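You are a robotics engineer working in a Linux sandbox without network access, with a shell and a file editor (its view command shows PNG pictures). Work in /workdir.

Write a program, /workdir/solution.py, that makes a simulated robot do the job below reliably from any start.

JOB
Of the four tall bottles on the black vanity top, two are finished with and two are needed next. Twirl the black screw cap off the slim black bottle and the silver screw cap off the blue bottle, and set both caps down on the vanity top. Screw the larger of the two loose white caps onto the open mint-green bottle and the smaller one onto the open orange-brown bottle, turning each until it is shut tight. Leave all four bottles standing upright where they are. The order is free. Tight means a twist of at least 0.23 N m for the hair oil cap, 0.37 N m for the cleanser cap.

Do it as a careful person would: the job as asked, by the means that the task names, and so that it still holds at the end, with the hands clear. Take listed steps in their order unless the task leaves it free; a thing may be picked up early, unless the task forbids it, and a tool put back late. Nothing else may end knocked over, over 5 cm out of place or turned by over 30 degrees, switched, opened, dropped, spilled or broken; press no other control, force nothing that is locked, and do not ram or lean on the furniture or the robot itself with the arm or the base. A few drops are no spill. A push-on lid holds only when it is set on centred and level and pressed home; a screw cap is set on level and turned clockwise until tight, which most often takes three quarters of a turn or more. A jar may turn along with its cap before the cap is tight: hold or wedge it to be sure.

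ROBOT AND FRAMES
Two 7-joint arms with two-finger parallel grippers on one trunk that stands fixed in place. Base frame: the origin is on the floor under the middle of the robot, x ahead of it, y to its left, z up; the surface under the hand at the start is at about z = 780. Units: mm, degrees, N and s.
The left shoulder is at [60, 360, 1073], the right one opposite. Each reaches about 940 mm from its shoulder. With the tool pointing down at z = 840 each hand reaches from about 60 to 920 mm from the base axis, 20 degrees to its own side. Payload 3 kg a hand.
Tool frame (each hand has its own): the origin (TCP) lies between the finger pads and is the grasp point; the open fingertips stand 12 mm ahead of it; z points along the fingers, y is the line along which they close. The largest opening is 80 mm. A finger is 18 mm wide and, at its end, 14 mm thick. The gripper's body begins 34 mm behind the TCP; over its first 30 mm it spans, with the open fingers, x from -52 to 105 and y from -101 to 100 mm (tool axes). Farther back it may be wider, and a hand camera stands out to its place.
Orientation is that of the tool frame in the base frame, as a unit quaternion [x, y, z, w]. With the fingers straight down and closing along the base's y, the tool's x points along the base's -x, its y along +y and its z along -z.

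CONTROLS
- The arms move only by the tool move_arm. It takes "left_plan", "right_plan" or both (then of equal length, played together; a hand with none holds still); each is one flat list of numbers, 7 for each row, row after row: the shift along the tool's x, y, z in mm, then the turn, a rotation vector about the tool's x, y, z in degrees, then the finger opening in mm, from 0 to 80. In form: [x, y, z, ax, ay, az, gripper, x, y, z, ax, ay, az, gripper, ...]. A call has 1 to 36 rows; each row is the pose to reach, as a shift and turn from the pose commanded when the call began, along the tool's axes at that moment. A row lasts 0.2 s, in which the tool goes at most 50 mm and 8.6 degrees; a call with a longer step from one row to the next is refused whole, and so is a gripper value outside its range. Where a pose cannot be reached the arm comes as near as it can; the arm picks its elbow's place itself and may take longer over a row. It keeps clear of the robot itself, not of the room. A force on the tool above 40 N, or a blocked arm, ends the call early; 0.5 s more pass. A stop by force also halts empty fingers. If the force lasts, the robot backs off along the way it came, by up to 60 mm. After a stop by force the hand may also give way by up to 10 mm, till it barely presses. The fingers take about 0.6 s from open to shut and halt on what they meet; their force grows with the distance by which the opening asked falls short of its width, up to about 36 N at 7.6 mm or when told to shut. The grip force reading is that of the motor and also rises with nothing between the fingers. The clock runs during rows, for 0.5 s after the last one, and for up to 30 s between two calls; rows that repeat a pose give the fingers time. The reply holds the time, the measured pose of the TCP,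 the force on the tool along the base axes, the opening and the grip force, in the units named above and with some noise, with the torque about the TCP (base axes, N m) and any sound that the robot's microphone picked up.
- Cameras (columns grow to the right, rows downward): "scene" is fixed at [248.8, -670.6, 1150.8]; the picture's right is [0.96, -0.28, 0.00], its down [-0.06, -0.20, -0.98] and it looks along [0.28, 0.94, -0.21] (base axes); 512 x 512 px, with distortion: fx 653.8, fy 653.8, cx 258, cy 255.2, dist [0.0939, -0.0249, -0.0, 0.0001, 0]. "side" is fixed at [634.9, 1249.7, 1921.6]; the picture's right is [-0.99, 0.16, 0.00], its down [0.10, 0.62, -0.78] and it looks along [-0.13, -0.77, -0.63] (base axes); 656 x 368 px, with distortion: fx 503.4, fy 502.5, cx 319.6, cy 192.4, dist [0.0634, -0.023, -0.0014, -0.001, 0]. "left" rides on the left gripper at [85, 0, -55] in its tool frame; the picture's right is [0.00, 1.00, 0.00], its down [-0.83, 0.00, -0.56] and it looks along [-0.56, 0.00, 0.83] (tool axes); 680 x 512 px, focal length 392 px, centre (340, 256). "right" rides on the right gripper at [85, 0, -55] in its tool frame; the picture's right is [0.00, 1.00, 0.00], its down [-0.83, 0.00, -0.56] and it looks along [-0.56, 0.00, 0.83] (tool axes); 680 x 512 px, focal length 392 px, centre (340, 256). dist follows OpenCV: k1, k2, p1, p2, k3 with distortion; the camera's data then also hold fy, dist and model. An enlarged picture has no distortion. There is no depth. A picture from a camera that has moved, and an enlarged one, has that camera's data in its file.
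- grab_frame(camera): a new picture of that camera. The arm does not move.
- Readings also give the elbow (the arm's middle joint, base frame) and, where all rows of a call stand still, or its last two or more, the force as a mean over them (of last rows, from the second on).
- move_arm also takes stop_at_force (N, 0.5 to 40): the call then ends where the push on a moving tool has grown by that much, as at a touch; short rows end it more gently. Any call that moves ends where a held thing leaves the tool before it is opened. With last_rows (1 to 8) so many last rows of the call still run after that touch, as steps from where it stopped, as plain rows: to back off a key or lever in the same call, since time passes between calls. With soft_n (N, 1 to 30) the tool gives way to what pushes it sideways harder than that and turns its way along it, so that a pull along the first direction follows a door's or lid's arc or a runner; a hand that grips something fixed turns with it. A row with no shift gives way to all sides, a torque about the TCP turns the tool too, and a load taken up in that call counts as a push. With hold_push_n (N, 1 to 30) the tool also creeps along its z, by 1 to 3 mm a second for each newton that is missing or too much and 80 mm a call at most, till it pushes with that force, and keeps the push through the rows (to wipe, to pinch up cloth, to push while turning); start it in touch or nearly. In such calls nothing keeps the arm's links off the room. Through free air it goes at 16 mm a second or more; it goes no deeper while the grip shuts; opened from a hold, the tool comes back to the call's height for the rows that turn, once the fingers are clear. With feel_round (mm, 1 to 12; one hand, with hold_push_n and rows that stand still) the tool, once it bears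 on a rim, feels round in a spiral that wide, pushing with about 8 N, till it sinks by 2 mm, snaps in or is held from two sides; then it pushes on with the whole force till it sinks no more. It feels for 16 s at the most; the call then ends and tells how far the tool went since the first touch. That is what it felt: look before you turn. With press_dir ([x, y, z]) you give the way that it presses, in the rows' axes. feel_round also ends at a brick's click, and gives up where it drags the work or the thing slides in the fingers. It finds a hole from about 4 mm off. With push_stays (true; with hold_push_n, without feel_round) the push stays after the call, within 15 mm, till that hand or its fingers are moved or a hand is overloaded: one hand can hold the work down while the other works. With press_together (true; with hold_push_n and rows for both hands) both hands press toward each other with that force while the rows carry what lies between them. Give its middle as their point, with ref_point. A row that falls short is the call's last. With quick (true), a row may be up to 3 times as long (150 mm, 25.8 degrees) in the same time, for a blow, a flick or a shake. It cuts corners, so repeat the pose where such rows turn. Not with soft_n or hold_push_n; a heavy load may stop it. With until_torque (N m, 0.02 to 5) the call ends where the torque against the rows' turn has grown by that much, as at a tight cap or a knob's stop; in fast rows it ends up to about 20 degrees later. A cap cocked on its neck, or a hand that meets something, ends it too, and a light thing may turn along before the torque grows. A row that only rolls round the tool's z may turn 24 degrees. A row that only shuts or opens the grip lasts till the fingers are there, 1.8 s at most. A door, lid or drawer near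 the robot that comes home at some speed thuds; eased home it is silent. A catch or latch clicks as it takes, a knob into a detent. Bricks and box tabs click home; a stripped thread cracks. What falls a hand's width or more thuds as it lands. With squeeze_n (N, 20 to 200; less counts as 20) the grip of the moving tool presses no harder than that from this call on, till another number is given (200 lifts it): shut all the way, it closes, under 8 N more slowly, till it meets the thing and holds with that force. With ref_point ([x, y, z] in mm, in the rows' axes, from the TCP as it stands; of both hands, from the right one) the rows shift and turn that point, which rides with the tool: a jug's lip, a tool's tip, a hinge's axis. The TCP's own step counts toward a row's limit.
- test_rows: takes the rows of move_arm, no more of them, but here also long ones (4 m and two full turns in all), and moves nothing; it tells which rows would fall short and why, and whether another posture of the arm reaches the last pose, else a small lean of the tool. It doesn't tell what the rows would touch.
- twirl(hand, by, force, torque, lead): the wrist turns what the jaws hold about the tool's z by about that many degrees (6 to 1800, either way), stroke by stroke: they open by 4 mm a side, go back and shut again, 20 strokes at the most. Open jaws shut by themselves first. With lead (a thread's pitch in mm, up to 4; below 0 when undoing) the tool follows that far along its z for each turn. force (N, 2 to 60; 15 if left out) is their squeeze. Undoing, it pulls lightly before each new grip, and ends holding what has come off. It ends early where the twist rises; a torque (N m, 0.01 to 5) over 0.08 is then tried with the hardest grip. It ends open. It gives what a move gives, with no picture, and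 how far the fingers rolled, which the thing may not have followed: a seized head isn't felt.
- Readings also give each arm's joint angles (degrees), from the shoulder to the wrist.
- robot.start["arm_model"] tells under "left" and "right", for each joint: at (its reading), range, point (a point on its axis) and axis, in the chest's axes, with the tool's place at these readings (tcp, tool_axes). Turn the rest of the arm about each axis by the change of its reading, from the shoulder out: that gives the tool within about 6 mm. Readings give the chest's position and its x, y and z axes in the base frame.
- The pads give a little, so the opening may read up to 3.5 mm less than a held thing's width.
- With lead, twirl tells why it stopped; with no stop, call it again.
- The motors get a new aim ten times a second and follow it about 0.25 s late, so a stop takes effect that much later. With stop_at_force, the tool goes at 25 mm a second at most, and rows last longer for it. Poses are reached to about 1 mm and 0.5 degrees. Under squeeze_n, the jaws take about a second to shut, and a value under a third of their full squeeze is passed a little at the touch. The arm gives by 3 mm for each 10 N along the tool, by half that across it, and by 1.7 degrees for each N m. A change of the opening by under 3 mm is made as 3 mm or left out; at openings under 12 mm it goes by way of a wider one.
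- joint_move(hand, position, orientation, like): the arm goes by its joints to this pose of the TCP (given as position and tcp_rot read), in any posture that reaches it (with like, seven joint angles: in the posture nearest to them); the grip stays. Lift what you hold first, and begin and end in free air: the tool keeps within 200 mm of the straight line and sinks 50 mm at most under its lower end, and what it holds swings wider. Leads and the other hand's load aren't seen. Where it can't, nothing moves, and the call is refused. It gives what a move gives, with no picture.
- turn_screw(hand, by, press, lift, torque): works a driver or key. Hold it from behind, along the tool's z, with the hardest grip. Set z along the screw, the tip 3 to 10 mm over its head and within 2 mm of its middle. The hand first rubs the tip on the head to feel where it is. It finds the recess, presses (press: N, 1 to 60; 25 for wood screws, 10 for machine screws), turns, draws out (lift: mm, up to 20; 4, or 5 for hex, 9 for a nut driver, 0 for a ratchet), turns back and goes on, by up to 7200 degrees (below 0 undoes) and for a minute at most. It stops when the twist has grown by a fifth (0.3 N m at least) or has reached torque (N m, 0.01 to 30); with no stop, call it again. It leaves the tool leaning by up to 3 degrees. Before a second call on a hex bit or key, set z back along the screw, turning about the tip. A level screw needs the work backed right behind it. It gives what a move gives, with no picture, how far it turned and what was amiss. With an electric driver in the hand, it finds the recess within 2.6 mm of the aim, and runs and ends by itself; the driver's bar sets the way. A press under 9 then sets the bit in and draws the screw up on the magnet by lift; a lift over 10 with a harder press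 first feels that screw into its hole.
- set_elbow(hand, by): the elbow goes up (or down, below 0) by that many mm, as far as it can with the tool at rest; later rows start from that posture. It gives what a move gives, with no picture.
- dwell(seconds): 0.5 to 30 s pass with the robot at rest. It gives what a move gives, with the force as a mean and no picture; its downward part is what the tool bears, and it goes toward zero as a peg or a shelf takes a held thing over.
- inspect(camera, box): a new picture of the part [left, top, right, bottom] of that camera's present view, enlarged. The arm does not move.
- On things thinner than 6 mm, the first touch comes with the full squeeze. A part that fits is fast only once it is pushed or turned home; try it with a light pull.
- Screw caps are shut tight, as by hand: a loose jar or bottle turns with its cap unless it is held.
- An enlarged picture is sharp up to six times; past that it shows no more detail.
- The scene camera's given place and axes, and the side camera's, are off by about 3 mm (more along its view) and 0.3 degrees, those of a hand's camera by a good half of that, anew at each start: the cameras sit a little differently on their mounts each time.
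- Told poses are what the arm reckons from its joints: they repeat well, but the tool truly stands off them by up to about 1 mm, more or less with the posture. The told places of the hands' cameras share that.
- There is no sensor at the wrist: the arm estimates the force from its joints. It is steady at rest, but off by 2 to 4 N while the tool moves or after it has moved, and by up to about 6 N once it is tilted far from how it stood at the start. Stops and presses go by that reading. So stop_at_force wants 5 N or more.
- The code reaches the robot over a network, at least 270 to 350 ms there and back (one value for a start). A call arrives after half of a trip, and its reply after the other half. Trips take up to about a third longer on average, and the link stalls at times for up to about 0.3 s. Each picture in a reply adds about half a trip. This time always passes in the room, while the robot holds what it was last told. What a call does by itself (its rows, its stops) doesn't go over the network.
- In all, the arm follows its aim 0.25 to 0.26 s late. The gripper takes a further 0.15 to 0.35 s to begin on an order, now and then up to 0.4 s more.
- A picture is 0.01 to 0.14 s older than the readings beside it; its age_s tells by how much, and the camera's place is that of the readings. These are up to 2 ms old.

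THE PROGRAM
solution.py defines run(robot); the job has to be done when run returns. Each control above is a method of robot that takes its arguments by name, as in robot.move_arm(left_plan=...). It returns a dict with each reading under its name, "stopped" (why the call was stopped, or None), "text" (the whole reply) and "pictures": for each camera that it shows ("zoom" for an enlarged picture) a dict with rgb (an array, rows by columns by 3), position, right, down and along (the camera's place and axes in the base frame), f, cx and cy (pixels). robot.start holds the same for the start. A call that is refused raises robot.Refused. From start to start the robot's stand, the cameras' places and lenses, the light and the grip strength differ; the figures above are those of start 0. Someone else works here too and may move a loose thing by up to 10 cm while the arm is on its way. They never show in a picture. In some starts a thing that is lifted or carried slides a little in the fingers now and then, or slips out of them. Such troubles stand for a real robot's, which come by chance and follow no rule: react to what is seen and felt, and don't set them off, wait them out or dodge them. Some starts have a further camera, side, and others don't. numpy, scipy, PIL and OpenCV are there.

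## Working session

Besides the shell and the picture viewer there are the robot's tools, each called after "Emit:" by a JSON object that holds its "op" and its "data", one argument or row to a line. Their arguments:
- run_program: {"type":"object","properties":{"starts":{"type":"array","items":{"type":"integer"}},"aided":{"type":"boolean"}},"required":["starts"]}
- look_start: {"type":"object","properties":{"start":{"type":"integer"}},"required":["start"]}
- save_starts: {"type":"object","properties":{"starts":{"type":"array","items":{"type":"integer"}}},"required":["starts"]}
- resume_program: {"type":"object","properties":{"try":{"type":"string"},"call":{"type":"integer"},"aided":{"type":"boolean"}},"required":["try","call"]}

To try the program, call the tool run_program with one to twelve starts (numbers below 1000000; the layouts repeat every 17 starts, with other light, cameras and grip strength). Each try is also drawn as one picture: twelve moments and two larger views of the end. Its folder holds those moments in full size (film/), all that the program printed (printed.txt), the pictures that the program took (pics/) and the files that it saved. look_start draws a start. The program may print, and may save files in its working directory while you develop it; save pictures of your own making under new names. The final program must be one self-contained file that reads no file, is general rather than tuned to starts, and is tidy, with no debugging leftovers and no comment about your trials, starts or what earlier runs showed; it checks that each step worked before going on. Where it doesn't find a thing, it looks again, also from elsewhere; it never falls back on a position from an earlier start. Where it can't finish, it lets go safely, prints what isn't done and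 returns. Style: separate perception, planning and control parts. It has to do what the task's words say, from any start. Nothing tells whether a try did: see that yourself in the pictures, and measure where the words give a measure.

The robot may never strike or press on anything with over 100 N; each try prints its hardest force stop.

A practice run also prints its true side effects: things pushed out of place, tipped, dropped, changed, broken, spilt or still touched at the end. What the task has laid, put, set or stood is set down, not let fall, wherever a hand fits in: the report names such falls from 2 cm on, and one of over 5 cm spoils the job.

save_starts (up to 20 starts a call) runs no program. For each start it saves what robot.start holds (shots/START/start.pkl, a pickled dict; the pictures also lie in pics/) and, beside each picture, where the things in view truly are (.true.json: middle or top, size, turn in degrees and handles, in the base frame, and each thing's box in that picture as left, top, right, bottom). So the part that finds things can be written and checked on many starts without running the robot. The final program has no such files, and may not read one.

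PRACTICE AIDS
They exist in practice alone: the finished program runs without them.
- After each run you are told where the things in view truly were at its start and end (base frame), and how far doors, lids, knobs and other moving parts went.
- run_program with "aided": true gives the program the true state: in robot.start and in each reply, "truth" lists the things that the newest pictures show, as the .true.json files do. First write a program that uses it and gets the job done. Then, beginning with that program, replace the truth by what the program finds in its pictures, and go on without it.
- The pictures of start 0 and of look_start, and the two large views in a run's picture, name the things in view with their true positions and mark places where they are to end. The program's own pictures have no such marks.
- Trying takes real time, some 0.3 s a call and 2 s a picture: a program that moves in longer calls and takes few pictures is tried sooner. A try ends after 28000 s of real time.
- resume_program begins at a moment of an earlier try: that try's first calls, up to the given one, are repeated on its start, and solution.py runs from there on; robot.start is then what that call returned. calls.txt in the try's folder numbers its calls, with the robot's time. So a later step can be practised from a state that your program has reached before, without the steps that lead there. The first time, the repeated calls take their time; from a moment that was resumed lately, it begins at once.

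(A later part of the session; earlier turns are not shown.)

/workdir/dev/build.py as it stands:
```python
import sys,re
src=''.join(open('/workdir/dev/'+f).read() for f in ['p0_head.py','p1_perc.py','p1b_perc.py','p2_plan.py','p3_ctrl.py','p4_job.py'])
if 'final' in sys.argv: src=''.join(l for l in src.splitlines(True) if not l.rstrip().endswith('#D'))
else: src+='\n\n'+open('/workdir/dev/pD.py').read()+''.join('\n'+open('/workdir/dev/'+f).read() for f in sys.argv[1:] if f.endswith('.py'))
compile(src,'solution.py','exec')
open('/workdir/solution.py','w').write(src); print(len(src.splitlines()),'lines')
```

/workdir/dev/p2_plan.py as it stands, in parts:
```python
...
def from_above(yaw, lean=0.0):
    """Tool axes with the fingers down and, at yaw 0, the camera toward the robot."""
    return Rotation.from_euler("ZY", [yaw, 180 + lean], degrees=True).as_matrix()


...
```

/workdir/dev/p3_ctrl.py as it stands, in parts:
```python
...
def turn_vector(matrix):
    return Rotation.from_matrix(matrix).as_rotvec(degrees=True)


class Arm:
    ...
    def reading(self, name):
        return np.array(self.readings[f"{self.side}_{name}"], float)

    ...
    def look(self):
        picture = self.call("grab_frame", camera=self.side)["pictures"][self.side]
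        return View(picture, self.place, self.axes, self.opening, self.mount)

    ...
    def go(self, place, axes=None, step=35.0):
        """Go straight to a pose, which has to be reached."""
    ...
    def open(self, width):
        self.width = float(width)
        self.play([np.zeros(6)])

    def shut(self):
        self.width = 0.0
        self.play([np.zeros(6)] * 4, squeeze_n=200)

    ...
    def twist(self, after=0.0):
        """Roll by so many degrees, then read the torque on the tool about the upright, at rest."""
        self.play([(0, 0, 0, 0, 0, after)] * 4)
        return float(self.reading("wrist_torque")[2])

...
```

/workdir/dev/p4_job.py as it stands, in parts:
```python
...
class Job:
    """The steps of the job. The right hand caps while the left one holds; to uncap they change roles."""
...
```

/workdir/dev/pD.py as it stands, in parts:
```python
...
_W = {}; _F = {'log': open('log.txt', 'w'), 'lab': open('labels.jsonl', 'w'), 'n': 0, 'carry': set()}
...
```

```bash
cd /workdir; grep -n "" runs/019_start8/log.txt | sed -n '/seat small/,/on_neck orange/p' | cut -c1-260
```

```text
175:   seat small white cap -0.34 [ 1.33 -0.   14.2 ] 8.41 [-1.5  1.6  3.2]
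176:# 121 ['twirl', 'tighten'] twirl right {'by': 720, 'force': 15, 'lead': 3.0, 'torque': 0.38} it turns too hard, or the strokes slip, at about 0.32 N m [ 630.2 -201.4  930.2] o 41.5 0.1 F [-2.  0. -2.] Tz 0.08 q [118.  -3.  45.   1.] t 277.6
177:   fingers rolled: 280.0 | strokes: 4 | stopped: it turns too hard, or the strokes slip, at about 0.32 N m
178:# 122 ['open', 'wind_up'] move_arm right {}  [ 630.2 -201.4  930.3] o 36.5 0.0 F [-1.  0. -2.] Tz 0.07 q [118.  -3.  45.   1.] t 279.0
179:# 123 ['wind_up', 'tighten'] move_arm right {}  [ 630.3 -201.4  930.4] o 36.5 0.0 F [-2.  2. -2.] Tz -0.04 q [ 118.  -12.   45. -126.] t 283.5
180:# 124 ['twist', 'wind_up'] move_arm right {}  [ 630.2 -201.3  930.3] o 36.5 0.1 F [-4.  2. -2.] Tz -0.03 q [ 118.  -12.   45. -123.] t 285.2
181:# 125 ['shut', 'wind_up'] move_arm right {'squeeze_n': 200}  [ 630.2 -201.3  930.2] o 26.5 23.9 F [-4.  2. -2.] Tz -0.01 q [ 118.  -12.   45. -123.] t 287.3
182:# 126 ['twist', 'wind_up'] move_arm right {}  [ 630.2 -201.3  930.2] o 26.5 23.4 F [-2.  2. -4.] Tz 0.23 q [ 118.  -11.   45. -120.] t 289.0
183:# 127 ['twist', 'wind_up'] move_arm right {}  [ 630.2 -201.3  930.2] o 26.5 24.4 F [-0.  2. -4.] Tz 0.16 q [ 118.  -11.   45. -119.] t 290.8
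184:# 128 ['twist', 'wind_up'] move_arm right {}  [ 630.2 -201.4  930.2] o 26.5 24.1 F [ 0.  1. -4.] Tz 0.23 q [ 118.  -11.   45. -117.] t 292.4
185:# 129 ['twist', 'wind_up'] move_arm right {}  [ 630.2 -201.4  930.2] o 26.2 24.0 F [ 0.  4. -2.] Tz 0.22 q [ 118.  -11.   45. -116.] t 294.1
186:# 130 ['twist', 'wind_up'] move_arm right {}  [ 630.2 -201.4  930.2] o 26.2 24.1 F [0. 2. 0.] Tz 0.2 q [ 118.  -11.   45. -114.] t 295.8
187:# 131 ['twist', 'wind_up'] move_arm right {}  [ 630.2 -201.3  930.2] o 26.2 24.5 F [-1.  2. -1.] Tz 0.22 q [ 118.  -11.   45. -113.] t 297.5
188:# 132 ['open', 'wind_up'] move_arm right {}  [ 630.2 -201.3  930.2] o 36.2 0.0 F [-1.  2. -1.] Tz 0.11 q [ 118.  -11.   45. -112.] t 299.0
189:# 133 ['twist', 'wind_up'] move_arm right {}  [ 630.2 -201.3  930.2] o 36.2 0.0 F [-0.  2. -1.] Tz 0.1 q [ 118.  -11.   45. -112.] t 300.7
190:   wind_up orange bottle [-0.13  0.13  0.06  0.13  0.12  0.1   0.12]
191:# 134 ['twirl', 'tighten'] twirl right {'by': 720, 'force': 15, 'lead': 3.0, 'torque': 0.38} it turns too hard, or the strokes slip, at about 0.33 N m [ 630.3 -201.3  929.7] o 41.5 0.0 F [-1.  2. -3.] Tz 0.03 q [118.  -6.  45. -47.] t 330.9
192:   fingers rolled: 223.0 | strokes: 4 | stopped: it turns too hard, or the strokes slip, at about 0.33 N m
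193:# 135 ['open', 'wind_up'] move_arm right {}  [ 630.3 -201.2  929.7] o 36.5 0.1 F [-1.  2. -3.] Tz 0.05 q [118.  -6.  45. -47.] t 332.5
194:# 136 ['wind_up', 'tighten'] move_arm right {}  [ 629.8 -200.8  929.4] o 36.5 0.1 F [-2.  2. -2.] Tz 0.08 q [ 117.  -12.   46. -125.] t 335.6
195:# 137 ['twist', 'wind_up'] move_arm right {}  [ 630.2 -201.2  929.8] o 36.5 0.1 F [-0.  1. -2.] Tz 0.11 q [ 117.  -12.   46. -122.] t 337.3
196:# 138 ['shut', 'wind_up'] move_arm right {'squeeze_n': 200}  [ 630.2 -201.2  929.7] o 26.5 23.3 F [-0.  2. -2.] Tz 0.09 q [ 117.  -12.   46. -122.] t 339.4
197:# 139 ['twist', 'wind_up'] move_arm right {}  [ 630.2 -201.1  929.7] o 26.5 24.3 F [-0.  2. -1.] Tz 0.29 q [ 117.  -11.   46. -120.] t 341.1
198:# 140 ['twist', 'wind_up'] move_arm right {}  [ 630.3 -201.1  929.7] o 26.5 23.6 F [ 0.  1. -2.] Tz 0.32 q [ 117.  -11.   46. -118.] t 342.8
199:# 141 ['twist', 'wind_up'] move_arm right {}  [ 630.2 -201.   929.7] o 26.5 23.4 F [-2.  0. -2.] Tz 0.23 q [ 117.  -11.   46. -117.] t 344.5
200:# 142 ['twist', 'wind_up'] move_arm right {}  [ 630.2 -201.   929.7] o 26.5 23.0 F [-0.  0. -2.] Tz 0.19 q [ 117.  -11.   46. -115.] t 346.3
201:# 143 ['twist', 'wind_up'] move_arm right {}  [ 630.2 -200.9  929.7] o 26.5 23.9 F [-1. -0. -2.] Tz 0.2 q [ 117.  -11.   46. -114.] t 348.0
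202:# 144 ['twist', 'wind_up'] move_arm right {}  [ 630.2 -200.9  929.7] o 26.2 23.5 F [-2.  1. -1.] Tz 0.17 q [ 117.  -11.   46. -112.] t 349.6
203:# 145 ['twist', 'wind_up'] move_arm right {}  [ 630.2 -200.9  929.7] o 26.2 23.9 F [-2. -0. -2.] Tz 0.09 q [ 117.  -11.   46. -111.] t 351.4
204:# 146 ['open', 'wind_up'] move_arm right {}  [ 630.2 -200.9  929.7] o 36.2 0.1 F [-2.  0. -3.] Tz 0.01 q [ 117.  -11.   46. -111.] t 352.7
205:# 147 ['twist', 'wind_up'] move_arm right {}  [ 630.2 -200.9  929.7] o 36.2 0.1 F [-2.  0. -3.] Tz 0.0 q [ 117.  -11.   46. -111.] t 354.4
206:   wind_up orange bottle [0.11 0.29 0.32 0.23 0.19 0.2  0.17 0.09]
207:# 148 ['twirl', 'tighten'] twirl right {'by': 720, 'force': 15, 'lead': 3.0, 'torque': 0.38} it turns too hard, or the strokes slip, at about 0.35 N m [ 630.1 -200.6  929.4] o 41.5 0.0 F [-1.  2. -2.] Tz 0.1 q [118.  -6.  45. -45.] t 384.6
208:   fingers rolled: 223.0 | strokes: 4 | stopped: it turns too hard, or the strokes slip, at about 0.35 N m
209:# 149 ['open', 'wind_up'] move_arm right {}  [ 630.1 -200.6  929.4] o 36.5 0.1 F [-1.  2. -2.] Tz 0.09 q [118.  -6.  45. -45.] t 386.0
210:# 150 ['wind_up', 'tighten'] move_arm right {}  [ 629.9 -200.3  929.2] o 36.5 0.0 F [-1.  3. -3.] Tz 0.09 q [ 117.  -12.   46. -126.] t 389.4
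211:# 151 ['twist', 'wind_up'] move_arm right {}  [ 630.1 -200.7  929.2] o 36.5 0.1 F [-1.  0. -2.] Tz 0.16 q [ 117.  -11.   46. -123.] t 391.1
212:# 152 ['shut', 'wind_up'] move_arm right {'squeeze_n': 200}  [ 630.1 -200.7  929.2] o 26.5 23.9 F [-1.  0. -2.] Tz 0.17 q [ 117.  -11.   46. -123.] t 393.0
213:# 153 ['twist', 'wind_up'] move_arm right {}  [ 630.  -200.7  929.2] o 26.5 23.4 F [-2.  2. -3.] Tz 0.31 q [ 117.  -11.   46. -120.] t 394.7
214:# 154 ['twist', 'wind_up'] move_arm right {}  [ 630.  -200.7  929.1] o 26.5 24.1 F [-2.  2. -2.] Tz 0.36 q [ 117.  -11.   46. -119.] t 396.5
215:# 155 ['twist', 'wind_up'] move_arm right {}  [ 630.1 -200.8  929. ] o 26.5 23.6 F [-1.  2. -1.] Tz 0.29 q [ 117.  -11.   46. -118.] t 398.2
216:# 156 ['twist', 'wind_up'] move_arm right {}  [ 630.2 -201.   929.1] o 26.2 23.5 F [-1.  2. -3.] Tz 0.3 q [ 117.  -11.   46. -116.] t 399.9
217:# 157 ['twist', 'wind_up'] move_arm right {}  [ 630.4 -201.2  928.9] o 26.2 24.4 F [ 0.  0. -3.] Tz 0.28 q [ 117.  -11.   46. -114.] t 401.6
218:# 158 ['twist', 'wind_up'] move_arm right {}  [ 630.2 -201.   928.8] o 26.2 23.8 F [ 0. -0. -3.] Tz 0.16 q [ 117.  -11.   46. -113.] t 403.3
219:# 159 ['twist', 'wind_up'] move_arm right {}  [ 629.9 -201.1  929.1] o 26.2 24.8 F [ 0. -1. -3.] Tz 0.2 q [ 117.  -10.   46. -112.] t 405.1
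220:# 160 ['open', 'wind_up'] move_arm right {}  [ 629.8 -201.   929.1] o 36.2 0.1 F [-3.  1. -2.] Tz 0.02 q [ 117.  -10.   46. -111.] t 406.4
221:# 161 ['twist', 'wind_up'] move_arm right {}  [ 629.9 -201.   929.1] o 36.2 0.1 F [-3.  1. -2.] Tz 0.03 q [ 117.  -10.   46. -111.] t 408.1
222:   wind_up orange bottle [0.13 0.28 0.33 0.26 0.27 0.25 0.13 0.17]
223:# 162 ['twirl', 'tighten'] twirl right {'by': 720, 'force': 15, 'lead': 3.0, 'torque': 0.38} it turns too hard, or the strokes slip, at about 0.18 N m [ 624.6 -200.1  932.1] o 41.2 0.1 F [-1.  1. -2.] Tz 0.06 q [118.  -2.  46.  25.] t 427.0
224:   fingers rolled: 184.0 | strokes: 3 | stopped: it turns too hard, or the strokes slip, at about 0.18 N m
225:# 163 ['open', 'wind_up'] move_arm right {}  [ 624.6 -200.1  932.2] o 36.2 0.1 F [-1.  1. -2.] Tz 0.05 q [118.  -2.  46.  25.] t 428.5
226:# 164 ['wind_up', 'tighten'] move_arm right {}  [ 627.6 -207.6  934.3] o 34.0 0.0 F [  2. -15.   3.] Tz -0.3 q [ 118.  -11.   46. -126.] t 433.6
227:   SETBACK the right arm did not reach its pose
228:# 165 ['open', 'clear_hands'] move_arm right {}  [ 629.5 -218.   937. ] o 43.5 0.0 F [-3. -5. -2.] Tz -0.03 q [ 118.  -11.   46. -127.] t 436.7
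229:# 166 ['feel', 'leave_cap'] move_arm right {'stop_at_force': 6.0} stopped in row 2 (right hand): the force on the tool changed by as much as was asked; the commanded pose now lies on the row's line, as far along as the tool got [ 629.2 -218.1  936. ] o 44.
230:   CLINGS
231:# 167 ['leave_cap', 'clear_hands'] move_arm right {}  [ 629.3 -217.9  936.2] o 44.0 0.0 F [-2. -4. -3.] Tz -0.04 q [ 118.  -11.   46. -127.] t 439.1
232:# 168 ['leave_cap', 'clear_hands'] move_arm right {}  [ 629.2 -217.9  937.2] o 44.0 0.2 F [-2.  1. -4.] Tz 0.01 q [ 118.  -10.   46. -113.] t 441.1
233:# 169 ['feel', 'leave_cap'] move_arm right {'stop_at_force': 6.0}  [ 629.7 -216.1  956.9] o 44.5 0.0 F [-2. -0. -3.] Tz 0.0 q [ 118.   -9.   48. -113.] t 443.0
234:# 170 ['rise', 'clear_hands'] move_arm right {}  [ 629.5 -216.4  986.9] o 44.5 0.1 F [-2.  2.  0.] Tz -0.02 q [ 116.   -7.   52. -114.] t 444.7
235:# 171 ['rise', 'clear_hands'] move_arm right {}  [ 629.7 -216.6 1005.5] o 44.5 0.0 F [-1.  1. -2.] Tz 0.05 q [ 115.   -6.   54. -115.] t 445.8
236:# 172 ['clear_hands', 'recover'] move_arm right {}  [ 629.4 -215.8 1005.5] o 44.5 0.0 F [-2.  2. -2.] Tz -0.02 q [115.  -3.  55.  17.] t 450.4
237:# 173 ['open', 'let_go'] move_arm left {}  [ 631.1 -197.1  846.4] o 79.8 0.1 F [-1. -2.  0.] Tz 0.32 q [  83. -139.   80.  -42.] t 452.1
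238:# 174 ['let_go', 'clear_hands'] move_arm left {}  [ 531.2 -194.8  846.5] o 79.8 0.1 F [ 1. -2. -1.] Tz 0.2 q [  98. -134.   91.  -37.] t 454.2
239:# 175 ['let_go', 'clear_hands'] move_arm left {}  [ 480.9 -193.9  975.5] o 79.8 0.0 F [ 2. -1. -1.] Tz 0.12 q [ 110. -124.   91.  -42.] t 455.9
240:# 176 ['let_go', 'clear_hands'] move_arm left {}  [ 505.7   62.9 1053.3] o 79.8 0.1 F [ 1. -0. -1.] Tz 0.06 q [ 140. -104.   85.  -36.] t 458.4
241:# 177 ['stand_by', 'let_go'] move_arm left {}  [ 518.   320.3 1129.8] o 79.8 0.0 F [-2.  0. -3.] Tz -0.29 q [153. -98.  69. -44.] t 461.1
242:# 178 ['stand_by', 'set_posture'] move_arm right {}  [ 519.7 -319.5 1129.5] o 44.5 0.0 F [-2.  1. -1.] Tz 0.03 q [129.   2.  68.   3.] t 463.9
243:# 179 ['stand_by', 'set_posture'] move_arm left {}  [ 520.8  319.7 1129.6] o 79.8 0.0 F [-3.  0. -2.] Tz -0.34 q [153. -98.  69. -44.] t 465.0
244:# 180 ['stand_by', 'set_posture'] move_arm left {}  [ 519.1  320.2 1130.4] o 79.8 0.0 F [-2.  0. -1.] Tz -0.1 q [132. -54.  81.  -4.] t 468.1
245:# 181 ['stand_by', 'set_posture'] move_arm left {}  [ 520.4  320.  1131. ] o 79.8 0.0 F [-0. -1. -0.] Tz 0.05 q [128.   2.  69.   4.] t 471.2
246:# 182 ['survey', 'recover'] move_arm right {}  [ 469.8 -150.1 1130. ] o 44.5 0.1 F [-0.  2. -0.] Tz 0.1 q [129.   6.  69.  22.] t 473.4
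247:# 183 ['survey', 'recover'] move_arm left {}  [ 469.8  149.5 1129.4] o 79.8 0.0 F [ 0.  0. -0.] Tz -0.17 q [128.   6.  69.  22.] t 475.6
248:   MOVED hair oil bottle [630.0, -201.0, 856.0] [619.0, -202.0, 856.0] 0
249:# 184 ['survey', 'recover'] look left
250:# 185 ['survey', 'recover'] look right
251:   locate 4 [637.03 189.28 785.  ] 0.8
252:   bottle black bottle [0.03 0.28]
253:   is_capped black bottle 0.58 -0.08
254:   locate 4 [635.04  59.17 785.  ] 0.83
255:   bottle blue bottle [0.04 0.17]
256:   is_capped blue bottle 0.73 0.01
257:   locate 4 [634.39 -71.2  785.  ] 0.92
258:   bottle green bottle [ 0.39 -0.2 ]
259:   is_capped green bottle 0.82 0.04
260:   locate 4 [ 619.78 -201.76  785.  ] 0.72
261:   bottle orange bottle [0.78 0.24]
262:   is_capped orange bottle 0.78 0.11
263:# 186 ['stand_by', 'set_posture'] move_arm right {}  [ 520.3 -320.  1129.3] o 44.5 0.1 F [-1.  1. -3.] Tz 0.0 q [128.   2.  69.   3.] t 479.2
264:# 187 ['stand_by', 'set_posture'] move_arm left {}  [ 519.5  320.9 1129.7] o 79.8 0.1 F [-1.  1.  2.] Tz -0.05 q [129.   2.  68.   3.] t 481.4
265:# 188 ['stand_by', 'set_posture'] move_arm left {}  [ 520.   319.4 1130.6] o 79.8 0.0 F [-2.  2. -1.] Tz -0.3 q [132. -55.  82.  -5.] t 484.5
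266:# 189 ['stand_by', 'set_posture'] move_arm left {}  [ 520.   319.9 1129.9] o 79.8 0.0 F [-3.  1. -1.] Tz -0.36 q [153. -98.  69. -43.] t 487.6
267:# 190 ['close_bottle', 'do'] move_arm right {}  [ 619.4 -202.8 1005.8] o 44.5 0.0 F [-4. -0. -3.] Tz 0.01 q [116.  -2.  54.  18.] t 490.8
268:# 191 ['hold', 'close_bottle'] move_arm left {}  [ 496.    61.2 1054.6] o 79.8 0.1 F [-0.  1.  1.] Tz -0.09 q [ 140. -101.   85.  -36.] t 494.1
269:# 192 ['hold', 'close_bottle'] move_arm left {}  [ 468.1 -198.3  978.5] o 79.8 0.1 F [ 2. -2. -1.] Tz 0.18 q [ 111. -124.   93.  -44.] t 496.6
270:# 193 ['hold', 'close_bottle'] look left
271:   locate 4 [ 619.55 -202.32  785.  ] 0.87
272:   hold orange bottle 0 [ 0.55 -0.32]
273:# 194 ['hold', 'close_bottle'] move_arm left {}  [ 520.1 -201.5  849.5] o 79.8 0.1 F [-0. -2. -1.] Tz 0.44 q [  99. -134.   93.  -39.] t 500.6
274:# 195 ['hold', 'close_bottle'] look left
275:   locate 4 [ 619.78 -201.88  785.  ] 0.85
276:   hold orange bottle 1 [0.78 0.12]
277:# 196 ['hold', 'close_bottle'] move_arm left {}  [ 574.9 -201.1  850. ] o 79.8 0.0 F [ 0. -1. -1.] Tz 0.23 q [  92. -137.   86.  -40.] t 503.0
278:# 197 ['hold', 'close_bottle'] look left
279:   locate 4 [ 619.94 -201.42  785.  ] 0.81
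280:   hold orange bottle 2 [0.94 0.58]
281:# 198 ['hold', 'close_bottle'] move_arm left {}  [ 619.3 -201.1  849. ] o 79.8 0.2 F [ 1. -2.  2.] Tz 0.27 q [  84. -139.   82.  -42.] t 505.1
282:# 199 ['hold', 'close_bottle'] look left
283:   locate 4 [ 622.22 -201.74  785.  ] 0.71
284:   hold orange bottle 3 [3.22 0.26]
285:# 200 ['shut', 'hold'] move_arm left {'squeeze_n': 200}  [ 619.4 -201.1  849.2] o 39.0 24.4 F [ 1. -2.  1.] Tz 0.25 q [  84. -139.   82.  -42.] t 508.1
286:# 201 ['circle', 'sight'] move_arm right {}  [ 619.7 -201.3  977.2] o 44.5 0.0 F [-3.  1. -2.] Tz 0.05 q [118.  -4.  50. -10.] t 509.7
287:# 202 ['circle', 'sight'] look right
288:# 203 ['circle', 'sight'] move_arm right {}  [ 619.4 -201.   977.6] o 44.5 0.1 F [-2.  3. -1.] Tz 0.04 q [ 118.   -7.   50. -128.] t 514.5
289:# 204 ['circle', 'sight'] look right
290:   sight orange bottle [  0.13   0.1  -64.2 ] [ 0.09  0.04  0.14  0.    0.   -0.  ] 0.47 [0.53 0.  ]
291:# 205 ['straddle', 'close_bottle'] move_arm right {}  [ 619.  -200.7  957.6] o 41.5 0.1 F [-3.  0. -2.] Tz 0.02 q [ 119.   -8.   48. -127.] t 517.0
292:# 206 ['straddle', 'close_bottle'] move_arm right {}  [ 619.1 -200.7  948.7] o 41.5 0.0 F [-2.  2. -0.] Tz 0.06 q [ 119.   -9.   47. -127.] t 518.1
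293:# 207 ['feel', 'straddle'] move_arm right {'stop_at_force': 8}  [ 619.6 -201.6  930. ] o 41.5 0.1 F [-1.  3. -1.] Tz 0.02 q [ 120.  -11.   45. -126.] t 519.9
294:# 208 ['twirl', 'tighten'] twirl right {'by': 720, 'force': 15, 'lead': 3.0, 'torque': 0.38} it turns too hard, or the strokes slip, at about 0.34 N m [ 619.6 -201.2  929.5] o 41.2 0.1 F [-2.  1. -2.] Tz 0.06 q [120.  -6.  45. -48.] t 549.8
295:   fingers rolled: 243.0 | strokes: 4 | stopped: it turns too hard, or the strokes slip, at about 0.34 N m
296:# 209 ['open', 'wind_up'] move_arm right {}  [ 619.6 -201.2  929.6] o 36.2 0.1 F [-2.  0. -2.] Tz 0.06 q [120.  -6.  45. -48.] t 551.1
297:# 210 ['wind_up', 'tighten'] move_arm right {}  [ 619.6 -201.3  929.6] o 36.2 0.0 F [ 1. -0. -2.] Tz 0.13 q [ 120.  -11.   45. -126.] t 554.2
298:# 211 ['twist', 'wind_up'] move_arm right {}  [ 619.6 -201.3  929.5] o 36.2 0.1 F [-2. -1. -3.] Tz 0.1 q [ 119.  -11.   45. -123.] t 555.9
299:# 212 ['shut', 'wind_up'] move_arm right {'squeeze_n': 200}  [ 619.6 -201.3  929.5] o 26.2 24.6 F [-2. -1. -3.] Tz 0.07 q [ 119.  -11.   45. -123.] t 558.0
300:# 213 ['twist', 'wind_up'] move_arm right {}  [ 619.8 -201.4  929.5] o 26.2 23.3 F [-2.  1. -3.] Tz 0.29 q [ 119.  -11.   45. -120.] t 559.7
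301:# 214 ['twist', 'wind_up'] move_arm right {}  [ 619.5 -201.4  929.4] o 26.5 23.9 F [-1.  0. -2.] Tz 0.29 q [ 119.  -11.   45. -119.] t 561.4
302:# 215 ['twist', 'wind_up'] move_arm right {}  [ 619.5 -201.3  929.4] o 26.5 23.9 F [-2.  1. -3.] Tz 0.28 q [ 119.  -11.   45. -118.] t 563.1
303:# 216 ['twist', 'wind_up'] move_arm right {}  [ 619.6 -201.4  929.4] o 26.5 23.6 F [-2.  1. -3.] Tz 0.28 q [ 119.  -10.   45. -116.] t 564.8
304:# 217 ['twist', 'wind_up'] move_arm right {}  [ 619.6 -201.4  929.4] o 26.5 24.5 F [-2.  1. -3.] Tz 0.25 q [ 119.  -10.   45. -115.] t 566.5
305:# 218 ['twist', 'wind_up'] move_arm right {}  [ 619.6 -201.4  929.4] o 26.5 24.1 F [-4.  0. -3.] Tz 0.22 q [ 119.  -10.   45. -113.] t 568.2
306:# 219 ['open', 'wind_up'] move_arm right {}  [ 619.  -201.2  929.4] o 36.5 0.0 F [-3.  1. -3.] Tz 0.0 q [ 120.  -10.   45. -113.] t 569.5
307:# 220 ['twist', 'wind_up'] move_arm right {}  [ 619.  -201.2  929.4] o 36.5 0.0 F [-3.  1. -3.] Tz -0.01 q [ 120.  -10.   45. -113.] t 571.2
308:   wind_up orange bottle [0.11 0.3  0.3  0.29 0.29 0.26 0.23]
309:# 221 ['twirl', 'tighten'] twirl right {'by': 720, 'force': 15, 'lead': 3.0, 'torque': 0.38}  [ 619.3 -200.7  927. ] o 41.5 0.1 F [-3. -1. -2.] Tz 0.02 q [120.  -0.  44.  60.] t 619.8
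310:   fingers rolled: 720.0 | strokes: 5
311:# 222 ['open', 'wind_up'] move_arm right {}  [ 619.4 -200.7  926.9] o 36.5 0.0 F [-3. -1. -2.] Tz 0.05 q [120.  -0.  44.  60.] t 621.1
312:# 223 ['wind_up', 'tighten'] move_arm right {}  [ 619.4 -200.8  927. ] o 36.5 0.0 F [-2.  2. -3.] Tz 0.01 q [119.  -6.  45. -33.] t 624.6
313:# 224 ['wind_up', 'tighten'] move_arm right {}  [ 618.8 -200.3  925.8] o 36.5 0.0 F [-3.  0. -0.] Tz 0.0 q [ 120.  -11.   44. -125.] t 628.1
314:# 225 ['twist', 'wind_up'] move_arm right {}  [ 618.8 -200.3  925.9] o 36.5 0.1 F [-2.  1. -3.] Tz 0.08 q [ 120.  -11.   44. -122.] t 629.9
315:# 226 ['shut', 'wind_up'] move_arm right {'squeeze_n': 200}  [ 618.9 -200.4  926.8] o 26.2 24.1 F [-2.  1. -2.] Tz 0.08 q [ 120.  -11.   44. -122.] t 632.0
316:# 227 ['twist', 'wind_up'] move_arm right {}  [ 618.9 -200.2  926.8] o 26.2 24.2 F [-3.  2.  0.] Tz 0.28 q [ 120.  -11.   44. -120.] t 633.6
317:# 228 ['twist', 'wind_up'] move_arm right {}  [ 619.  -200.4  926.7] o 26.5 24.1 F [-2.  0. -0.] Tz 0.37 q [ 120.  -11.   44. -118.] t 635.3
318:# 229 ['twist', 'wind_up'] move_arm right {}  [ 618.9 -200.4  926.7] o 26.5 24.1 F [-2.  0. -2.] Tz 0.4 q [ 120.  -10.   44. -117.] t 637.0
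319:# 230 ['twist', 'wind_up'] move_arm right {}  [ 618.9 -200.3  926.7] o 26.5 24.7 F [-2.  1. -2.] Tz 0.29 q [ 120.  -10.   44. -116.] t 638.7
320:# 231 ['twist', 'wind_up'] move_arm right {}  [ 618.9 -200.4  926.6] o 26.5 24.0 F [-2. -0. -2.] Tz 0.3 q [ 120.  -10.   44. -114.] t 640.4
321:# 232 ['twist', 'wind_up'] move_arm right {}  [ 618.9 -200.3  926.6] o 26.5 24.0 F [-2.  2. -2.] Tz 0.29 q [ 120.  -10.   44. -113.] t 642.2
322:# 233 ['twist', 'wind_up'] move_arm right {}  [ 619.  -200.2  926.6] o 26.5 24.0 F [-1.  2. -2.] Tz 0.28 q [ 120.  -10.   44. -111.] t 643.9
323:# 234 ['twist', 'wind_up'] move_arm right {}  [ 619.  -200.1  926.6] o 26.5 23.6 F [-0.  1. -2.] Tz 0.23 q [ 120.  -10.   44. -110.] t 645.7
324:# 235 ['open', 'wind_up'] move_arm right {}  [ 619.  -200.2  926.5] o 36.5 0.1 F [-0.  1. -2.] Tz 0.07 q [ 120.  -10.   44. -109.] t 647.0
325:# 236 ['twist', 'wind_up'] move_arm right {}  [ 619.  -200.1  926.6] o 36.5 0.0 F [-0.  1. -2.] Tz 0.06 q [ 120.  -10.   44. -109.] t 648.8
326:   wind_up orange bottle [0.02 0.22 0.31 0.34 0.23 0.24 0.23 0.22 0.17]
327:# 237 ['feel', 'leave_cap'] move_arm right {'stop_at_force': 6.0}  [ 618.9 -200.8  946.1] o 36.5 0.0 F [-1.  2. -3.] Tz 0.01 q [ 119.   -9.   46. -110.] t 651.6
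328:# 238 ['circle', 'check_seated'] move_arm right {}  [ 619.6 -200.1  976.7] o 36.5 0.2 F [-3.  2. -2.] Tz 0.08 q [ 118.   -7.   51. -128.] t 653.1
329:# 239 ['circle', 'check_seated'] look right
330:# 240 ['circle', 'check_seated'] move_arm right {}  [ 619.3 -201.4  977.7] o 36.5 0.1 F [-1.  2. -2.] Tz 0.02 q [118.  -3.  50. -10.] t 658.0
331:# 241 ['circle', 'check_seated'] look right
332:   on_neck orange bottle [0.78 0.04 0.37 1.95 0.34] 0.7 ([620.0, -201.0, 924.0], 0)
```

```bash
cd /workdir/dev; cat x3.py; echo ------; cat x1.py | head -60; grep -n "twirl" ../runs/019_start8/calls.txt | cut -c1-200; ls ../runs | tail -30
```

```text
def grip_depth(cap):
    return 2.0
def run(robot):
    job = Job(robot); job.recover()
    for b in TO_OPEN: job.open_bottle(b); job.done.add(b)
    job.recover()
    def scan(top, other, b, off, n=60):
        other.stand_by(False)
        def tr():
            top.look(); w = _W[_NAME[b.cap]]
            return np.array(w['centre']), [v for k, v in w.items() if 'turn' in k or 'yaw' in k][0]
        top.width = 2 * b.cap.radius + 16
        top.go(at_height(job.scene.lies[b.cap].middle, 1020), from_above(0)); c, t0 = tr(); out = []
        for i in range(n):
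            ax = from_above(-12 + i * 24 / n)
            top.go(at_height(c, TOP_Z + b.cap.height - grip_depth(b.cap)) - off * ax[:, 0], ax, step=20); top.shut(); out.append(top.opening); top.open(2 * b.cap.radius + 16)
            if i % 6 == 5:
                c, t = tr()
                if abs(((c - top.place) @ top.axes)[1]) > 4: print(b.cap.name, off, 'STUCK', i, t - t0, out); top.rise(); return False
        print(b.cap.name, off, 'ok', t - t0, ' '.join('%d' % round(10 * (o - min(out))) for o in out), min(out)); top.rise(); return True
    R, L = job.right, job.left
    scan(R, L, GREEN, 0) and scan(R, L, ORANGE, 0)
    scan(L, R, BLACK, 0) and scan(L, R, BLUE, 0)
------
def run(robot):
    job = Job(robot); job.survey(); job.calibrate(job.right, job.left)
    arm = job.right; out = []
    def zoom(at, r, tag):
        v = arm.look(); c = v.project(at); h = r * v.scale(at)
        z = robot.inspect(camera=arm.side, box=[int(c[0]-h), int(c[1]-h), int(c[0]+h), int(c[1]+h)])['pictures']['zoom']
        out.append((tag, z, arm.place, arm.axes, arm.mount))
    job.left.stand_by(False); arm.stand_by(True)
    for b in BOTTLES[::-1]:
        f = job.scene.feet[b]; top = job.scene.height(b)
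        p = at_height(f, TOP_Z + top - 60) - 150 * heading(0); p[1] = max(p[1], -120)
        arm.go(at_height(p, 1060), from_above(180, 90)); arm.go(p, from_above(180, 100))
        zoom(f + (top - 18) * UP, 32, b.name)
        if b in TO_CLOSE:
            m = job.scene.lies[b.cap].middle; p = at_height(m, 850) - 90 * heading(0); p[1] = max(p[1], -120)
            arm.go(p, from_above(180, 90)); zoom(m, 25, b.cap.name)
        arm.go(at_height(p, 1060))
    import pickle; pickle.dump((out, job.scene.feet[GREEN], {b.name: f for b, f in job.scene.feet.items()}, {c.name: l.middle for c, l in job.scene.lies.items()}), open('zooms.pkl', 'wb'))
64:64 153.0 s twirl
121:121 277.6 s twirl
134:134 330.9 s twirl
148:148 384.6 s twirl
162:162 427.0 s twirl
208:208 549.8 s twirl
221:221 619.8 s twirl
274:274 746.2 s twirl
309:309 831.0 s twirl
002_start0
003_start0
004_start0
005_start0
006_start1
006_start2
006_start3
006_start4
007_start5
008_start0
009_start5
010_start5
011_start5
012_start5
013_start5
014_start5
015_start3
016_start3
017_start2
017_start5
018_start1
018_start2
018_start6
019_start0
019_start10
019_start4
019_start7
019_start8
019_start9
```

```bash
cd /workdir/dev; cat > x4.py <<'EOF'
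def run(robot):
    job = Job(robot); top, hol = job.right, job.left
    top.width = 43; hol.width = 0
    def show(tag):
        print(tag, 'top', top.reading('wrist_torque')[2], 'hold', hol.reading('wrist_torque'), hol.reading('ft_force'), 'yaw', turn_vector(hol.axes @ a0.T)[2].round(2))
    def tr():
        top.look(); print({k: (v['centre'], [x for kk, x in v.items() if 'turn' in kk or 'yaw' in kk]) for k, v in _W.items() if 'cleanser' in k})
    a0 = hol.axes
    show('start'); top.open(43); show('open')
    top.go(top.place, from_above(150)); show('back'); tr()
    for r in range(2):
        top.twist(3); show('zero'); top.shut(); show('shut')
        for i in range(9):
            top.twist(1.5); show('step')
        top.open(43); show('open'); top.twist(); show('rest'); tr()
EOF
python3 build.py x4.py
```

```text
1309 lines
```

Emit:
{"op": "resume_program", "data": {
  "try": "019_start8",
  "call": 64,
  "aided": true
}}

```text
start 8: the program ran to its end; ended at 202 s after 31 calls; force stops 0; side effects: cleanser is still touched; picture: runs/020_start8/film.png
truly, at the start (base frame, mm): styling gel bottle middle [637.0, 189.0, 861.0], turned -91.0 degrees; toner bottle middle [635.0, 59.0, 851.0], turned -91.0 degrees; cleanser bottle middle [633.0, -71.0, 863.0], turned -91.0 degrees; hair oil bottle middle [630.0, -201.0, 856.0], turned -91.0 degrees; styling gel cap middle [637.0, 189.0, 932.0], turned -91.0 degrees; toner cap middle [635.0, 59.0, 914.0], turned -91.0 degrees; hair oil cap middle [540.0, -200.0, 793.0], turned -91.0 degrees; buffing brush middle [859.0, 388.0, 1224.0], turned -91.0 degrees; liner brush middle [860.0, 426.0, 1223.0], turned -91.0 degrees; brush holder middle [896.0, 390.0, 1183.0], turned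 -91.0 degrees; cleanser cap middle [543.0, -70.0, 799.0], turned -91.0 degrees; potted succulent middle [822.0, -389.0, 880.0], turned -91.0 degrees; eyeshadow brush middle [884.0, 428.0, 1238.0], turned -91.0 degrees; dahlia hair clip middle [464.0, -496.0, 796.0], turned -134.0 degrees; trinket box lid middle [896.0, 376.0, 1029.0], turned to -0.0 degrees (shut 0.0, open 95.0); brow pencil cap middle [887.0, 419.0, 1063.0], turned -91.0 degrees
truly, at the end (base frame, mm): styling gel bottle middle [637.0, 189.0, 861.0], turned -91.0 degrees; toner bottle middle [635.0, 59.0, 851.0], turned -91.0 degrees; cleanser bottle middle [632.0, -71.0, 864.0], turned -93.0 degrees; hair oil bottle middle [630.0, -201.0, 856.0], turned -91.0 degrees; cleanser cap middle [629.0, -71.0, 937.0], turned 145.0 degrees; glass plate middle [671.0, -12.0, 782.0], turned -89.0 degrees; toner cap middle [635.0, 59.0, 914.0], turned -91.0 degrees; hair oil cap middle [540.0, -200.0, 793.0], turned -91.0 degrees; end vanity drawer middle [608.0, -226.0, 682.0], slid to 0.0 (shut 0.0, open 281.0); mirror dimmer key middle [860.0, -48.0, 789.0], slid to -0.0 (shut 0.0, open 2.0); mirror power key middle [861.0, -12.0, 789.0], slid to -0.0 (shut 0.0, open 2.0); mirror colour key middle [861.0, 24.0, 789.0], slid to -0.0 (shut 0.0, open 2.0); styling gel cap middle [637.0, 189.0, 932.0], turned -91.0 degrees; contour palette lid middle [528.0, 75.0, 662.0], turned to -0.0 degrees (shut 0.0, open 130.0); wide vanity drawer middle [588.0, 142.0, 682.0], slid to 24.0 (shut 0.0, open 281.0); cherry lip oil cap middle [867.0, -247.0, 848.0], turned -91.0 degrees
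truly, parts that move: trinket box lid turns from 0 (shut) to 95 (open) degrees: -0 at the start, -0 to -0 on the way, -0 at the end; claw clip jaw turns from 0 (shut) to 38 (open) degrees: -0 at the start, -0 to -0 on the way, -0 at the end; mirror dimmer key slides from 0 (shut) to 2 (open) mm: -0 at the start, -0 to -0 on the way, -0 at the end; mirror power key slides from 0 (shut) to 2 (open) mm: -0 at the start, -0 to -0 on the way, -0 at the end; mirror colour key slides from 0 (shut) to 2 (open) mm: -0 at the start, -0 to -0 on the way, -0 at the end; wide vanity drawer slides from 0 (shut) to 281 (open) mm: 24 at the start, 24 to 24 on the way, 24 at the end; contour palette lid turns from 0 (shut) to 130 (open) degrees: -0 at the start, -0 to -0 on the way, -0 at the end; end vanity drawer slides from 0 (shut) to 281 (open) mm: 0 at the start, 0 to 0 on the way, 0 at the end
start top 0.03 hold [0.09 0.34 0.18] [-0.5 -0.6  1.5] yaw 0.0
open top 0.04 hold [0.1  0.36 0.19] [-0.3 -0.6  1.6] yaw 0.0
back top 0.11 hold [0.1  0.37 0.21] [-0.6 -0.7  2.2] yaw 0.0
{'cleanser bottle': ([632.0, -71.0, 863.0], [-94.0]), 'cleanser cap': ([630.0, -71.0, 937.0], [144.0])}
zero top 0.09 hold [0.11 0.34 0.19] [-0.4 -0.8  1.7] yaw 0.0
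shut top 0.07 hold [0.04 0.33 0.15] [-0.2  0.4  1.5] yaw -0.08
step top 0.36 hold [-0.04  0.31 -0.12] [-0.9  0.2  0.9] yaw -0.41
step top 0.42 hold [-0.05  0.27 -0.19] [-0.9  0.2  1.2] yaw -0.57
step top 0.56 hold [-0.16  0.34 -0.26] [-0.6  1.6  1.5] yaw -0.73
step top 0.46 hold [-0.1   0.26 -0.27] [-1.   2.4  0.7] yaw -0.73
step top 0.39 hold [-0.11  0.23 -0.34] [-1.6  3.2  0.2] yaw -0.73
step top 0.34 hold [-0.11  0.21 -0.34] [-0.2  3.9 -0.5] yaw -0.65
step top 0.34 hold [-0.08  0.29 -0.37] [ 0.2  2.9 -0.6] yaw -0.65
step top 0.41 hold [-0.05  0.36 -0.41] [0.3 2.2 0.1] yaw -0.89
step top 0.41 hold [-0.04  0.35 -0.38] [ 0.8  1.9 -0.2] yaw -0.73
open top 0.02 hold [0.03 0.2  0.09] [-1.1  0.5 -1.2] yaw 0.08
rest top -0.01 hold [0.03 0.17 0.1 ] [-0.9  0.3 -1.4] yaw 0.08
{'cleanser bottle': ([632.0, -71.0, 863.0], [-94.0]), 'cleanser cap': ([632.0, -70.0, 937.0], [144.0])}
zero top 0.0 hold [0.02 0.17 0.12] [-0.8  0.2 -1.4] yaw 0.0
shut top 0.02 hold [0.05 0.19 0.1 ] [-1.1 -0.1 -1. ] yaw -0.08
step top 0.37 hold [ 0.03  0.23 -0.18] [-0.5 -0.1 -0.3] yaw -0.57
step top 0.26 hold [ 0.03  0.26 -0.12] [-0.2  0.3 -0.3] yaw -0.49
step top 0.24 hold [-0.03  0.24 -0.16] [-0.6  0.9 -0.4] yaw -0.49
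step top 0.3 hold [-0.07  0.21 -0.1 ] [-0.9  1.1 -0.2] yaw -0.32
step top 0.19 hold [-0.19  0.23 -0.16] [0.1 3.  0.3] yaw -0.32
step top 0.13 hold [-0.24  0.24 -0.12] [0.  3.3 0.4] yaw -0.24
step top 0.23 hold [-0.28  0.29 -0.18] [-1.3  3.6  0.5] yaw -0.4
step top 0.31 hold [-0.26  0.31 -0.29] [-1.9  3.8  0.7] yaw -0.57
step top 0.47 hold [-0.27  0.38 -0.34] [-0.9  2.9  0.7] yaw -0.73
open top 0.05 hold [-0.06  0.32  0.05] [-0.6 -0.4  1.8] yaw -0.08
rest top 0.05 hold [-0.06  0.36  0.06] [-0.4 -0.4  2.4] yaw -0.08
{'cleanser bottle': ([632.0, -71.0, 864.0], [-93.0]), 'cleanser cap': ([629.0, -71.0, 937.0], [145.0])}
```

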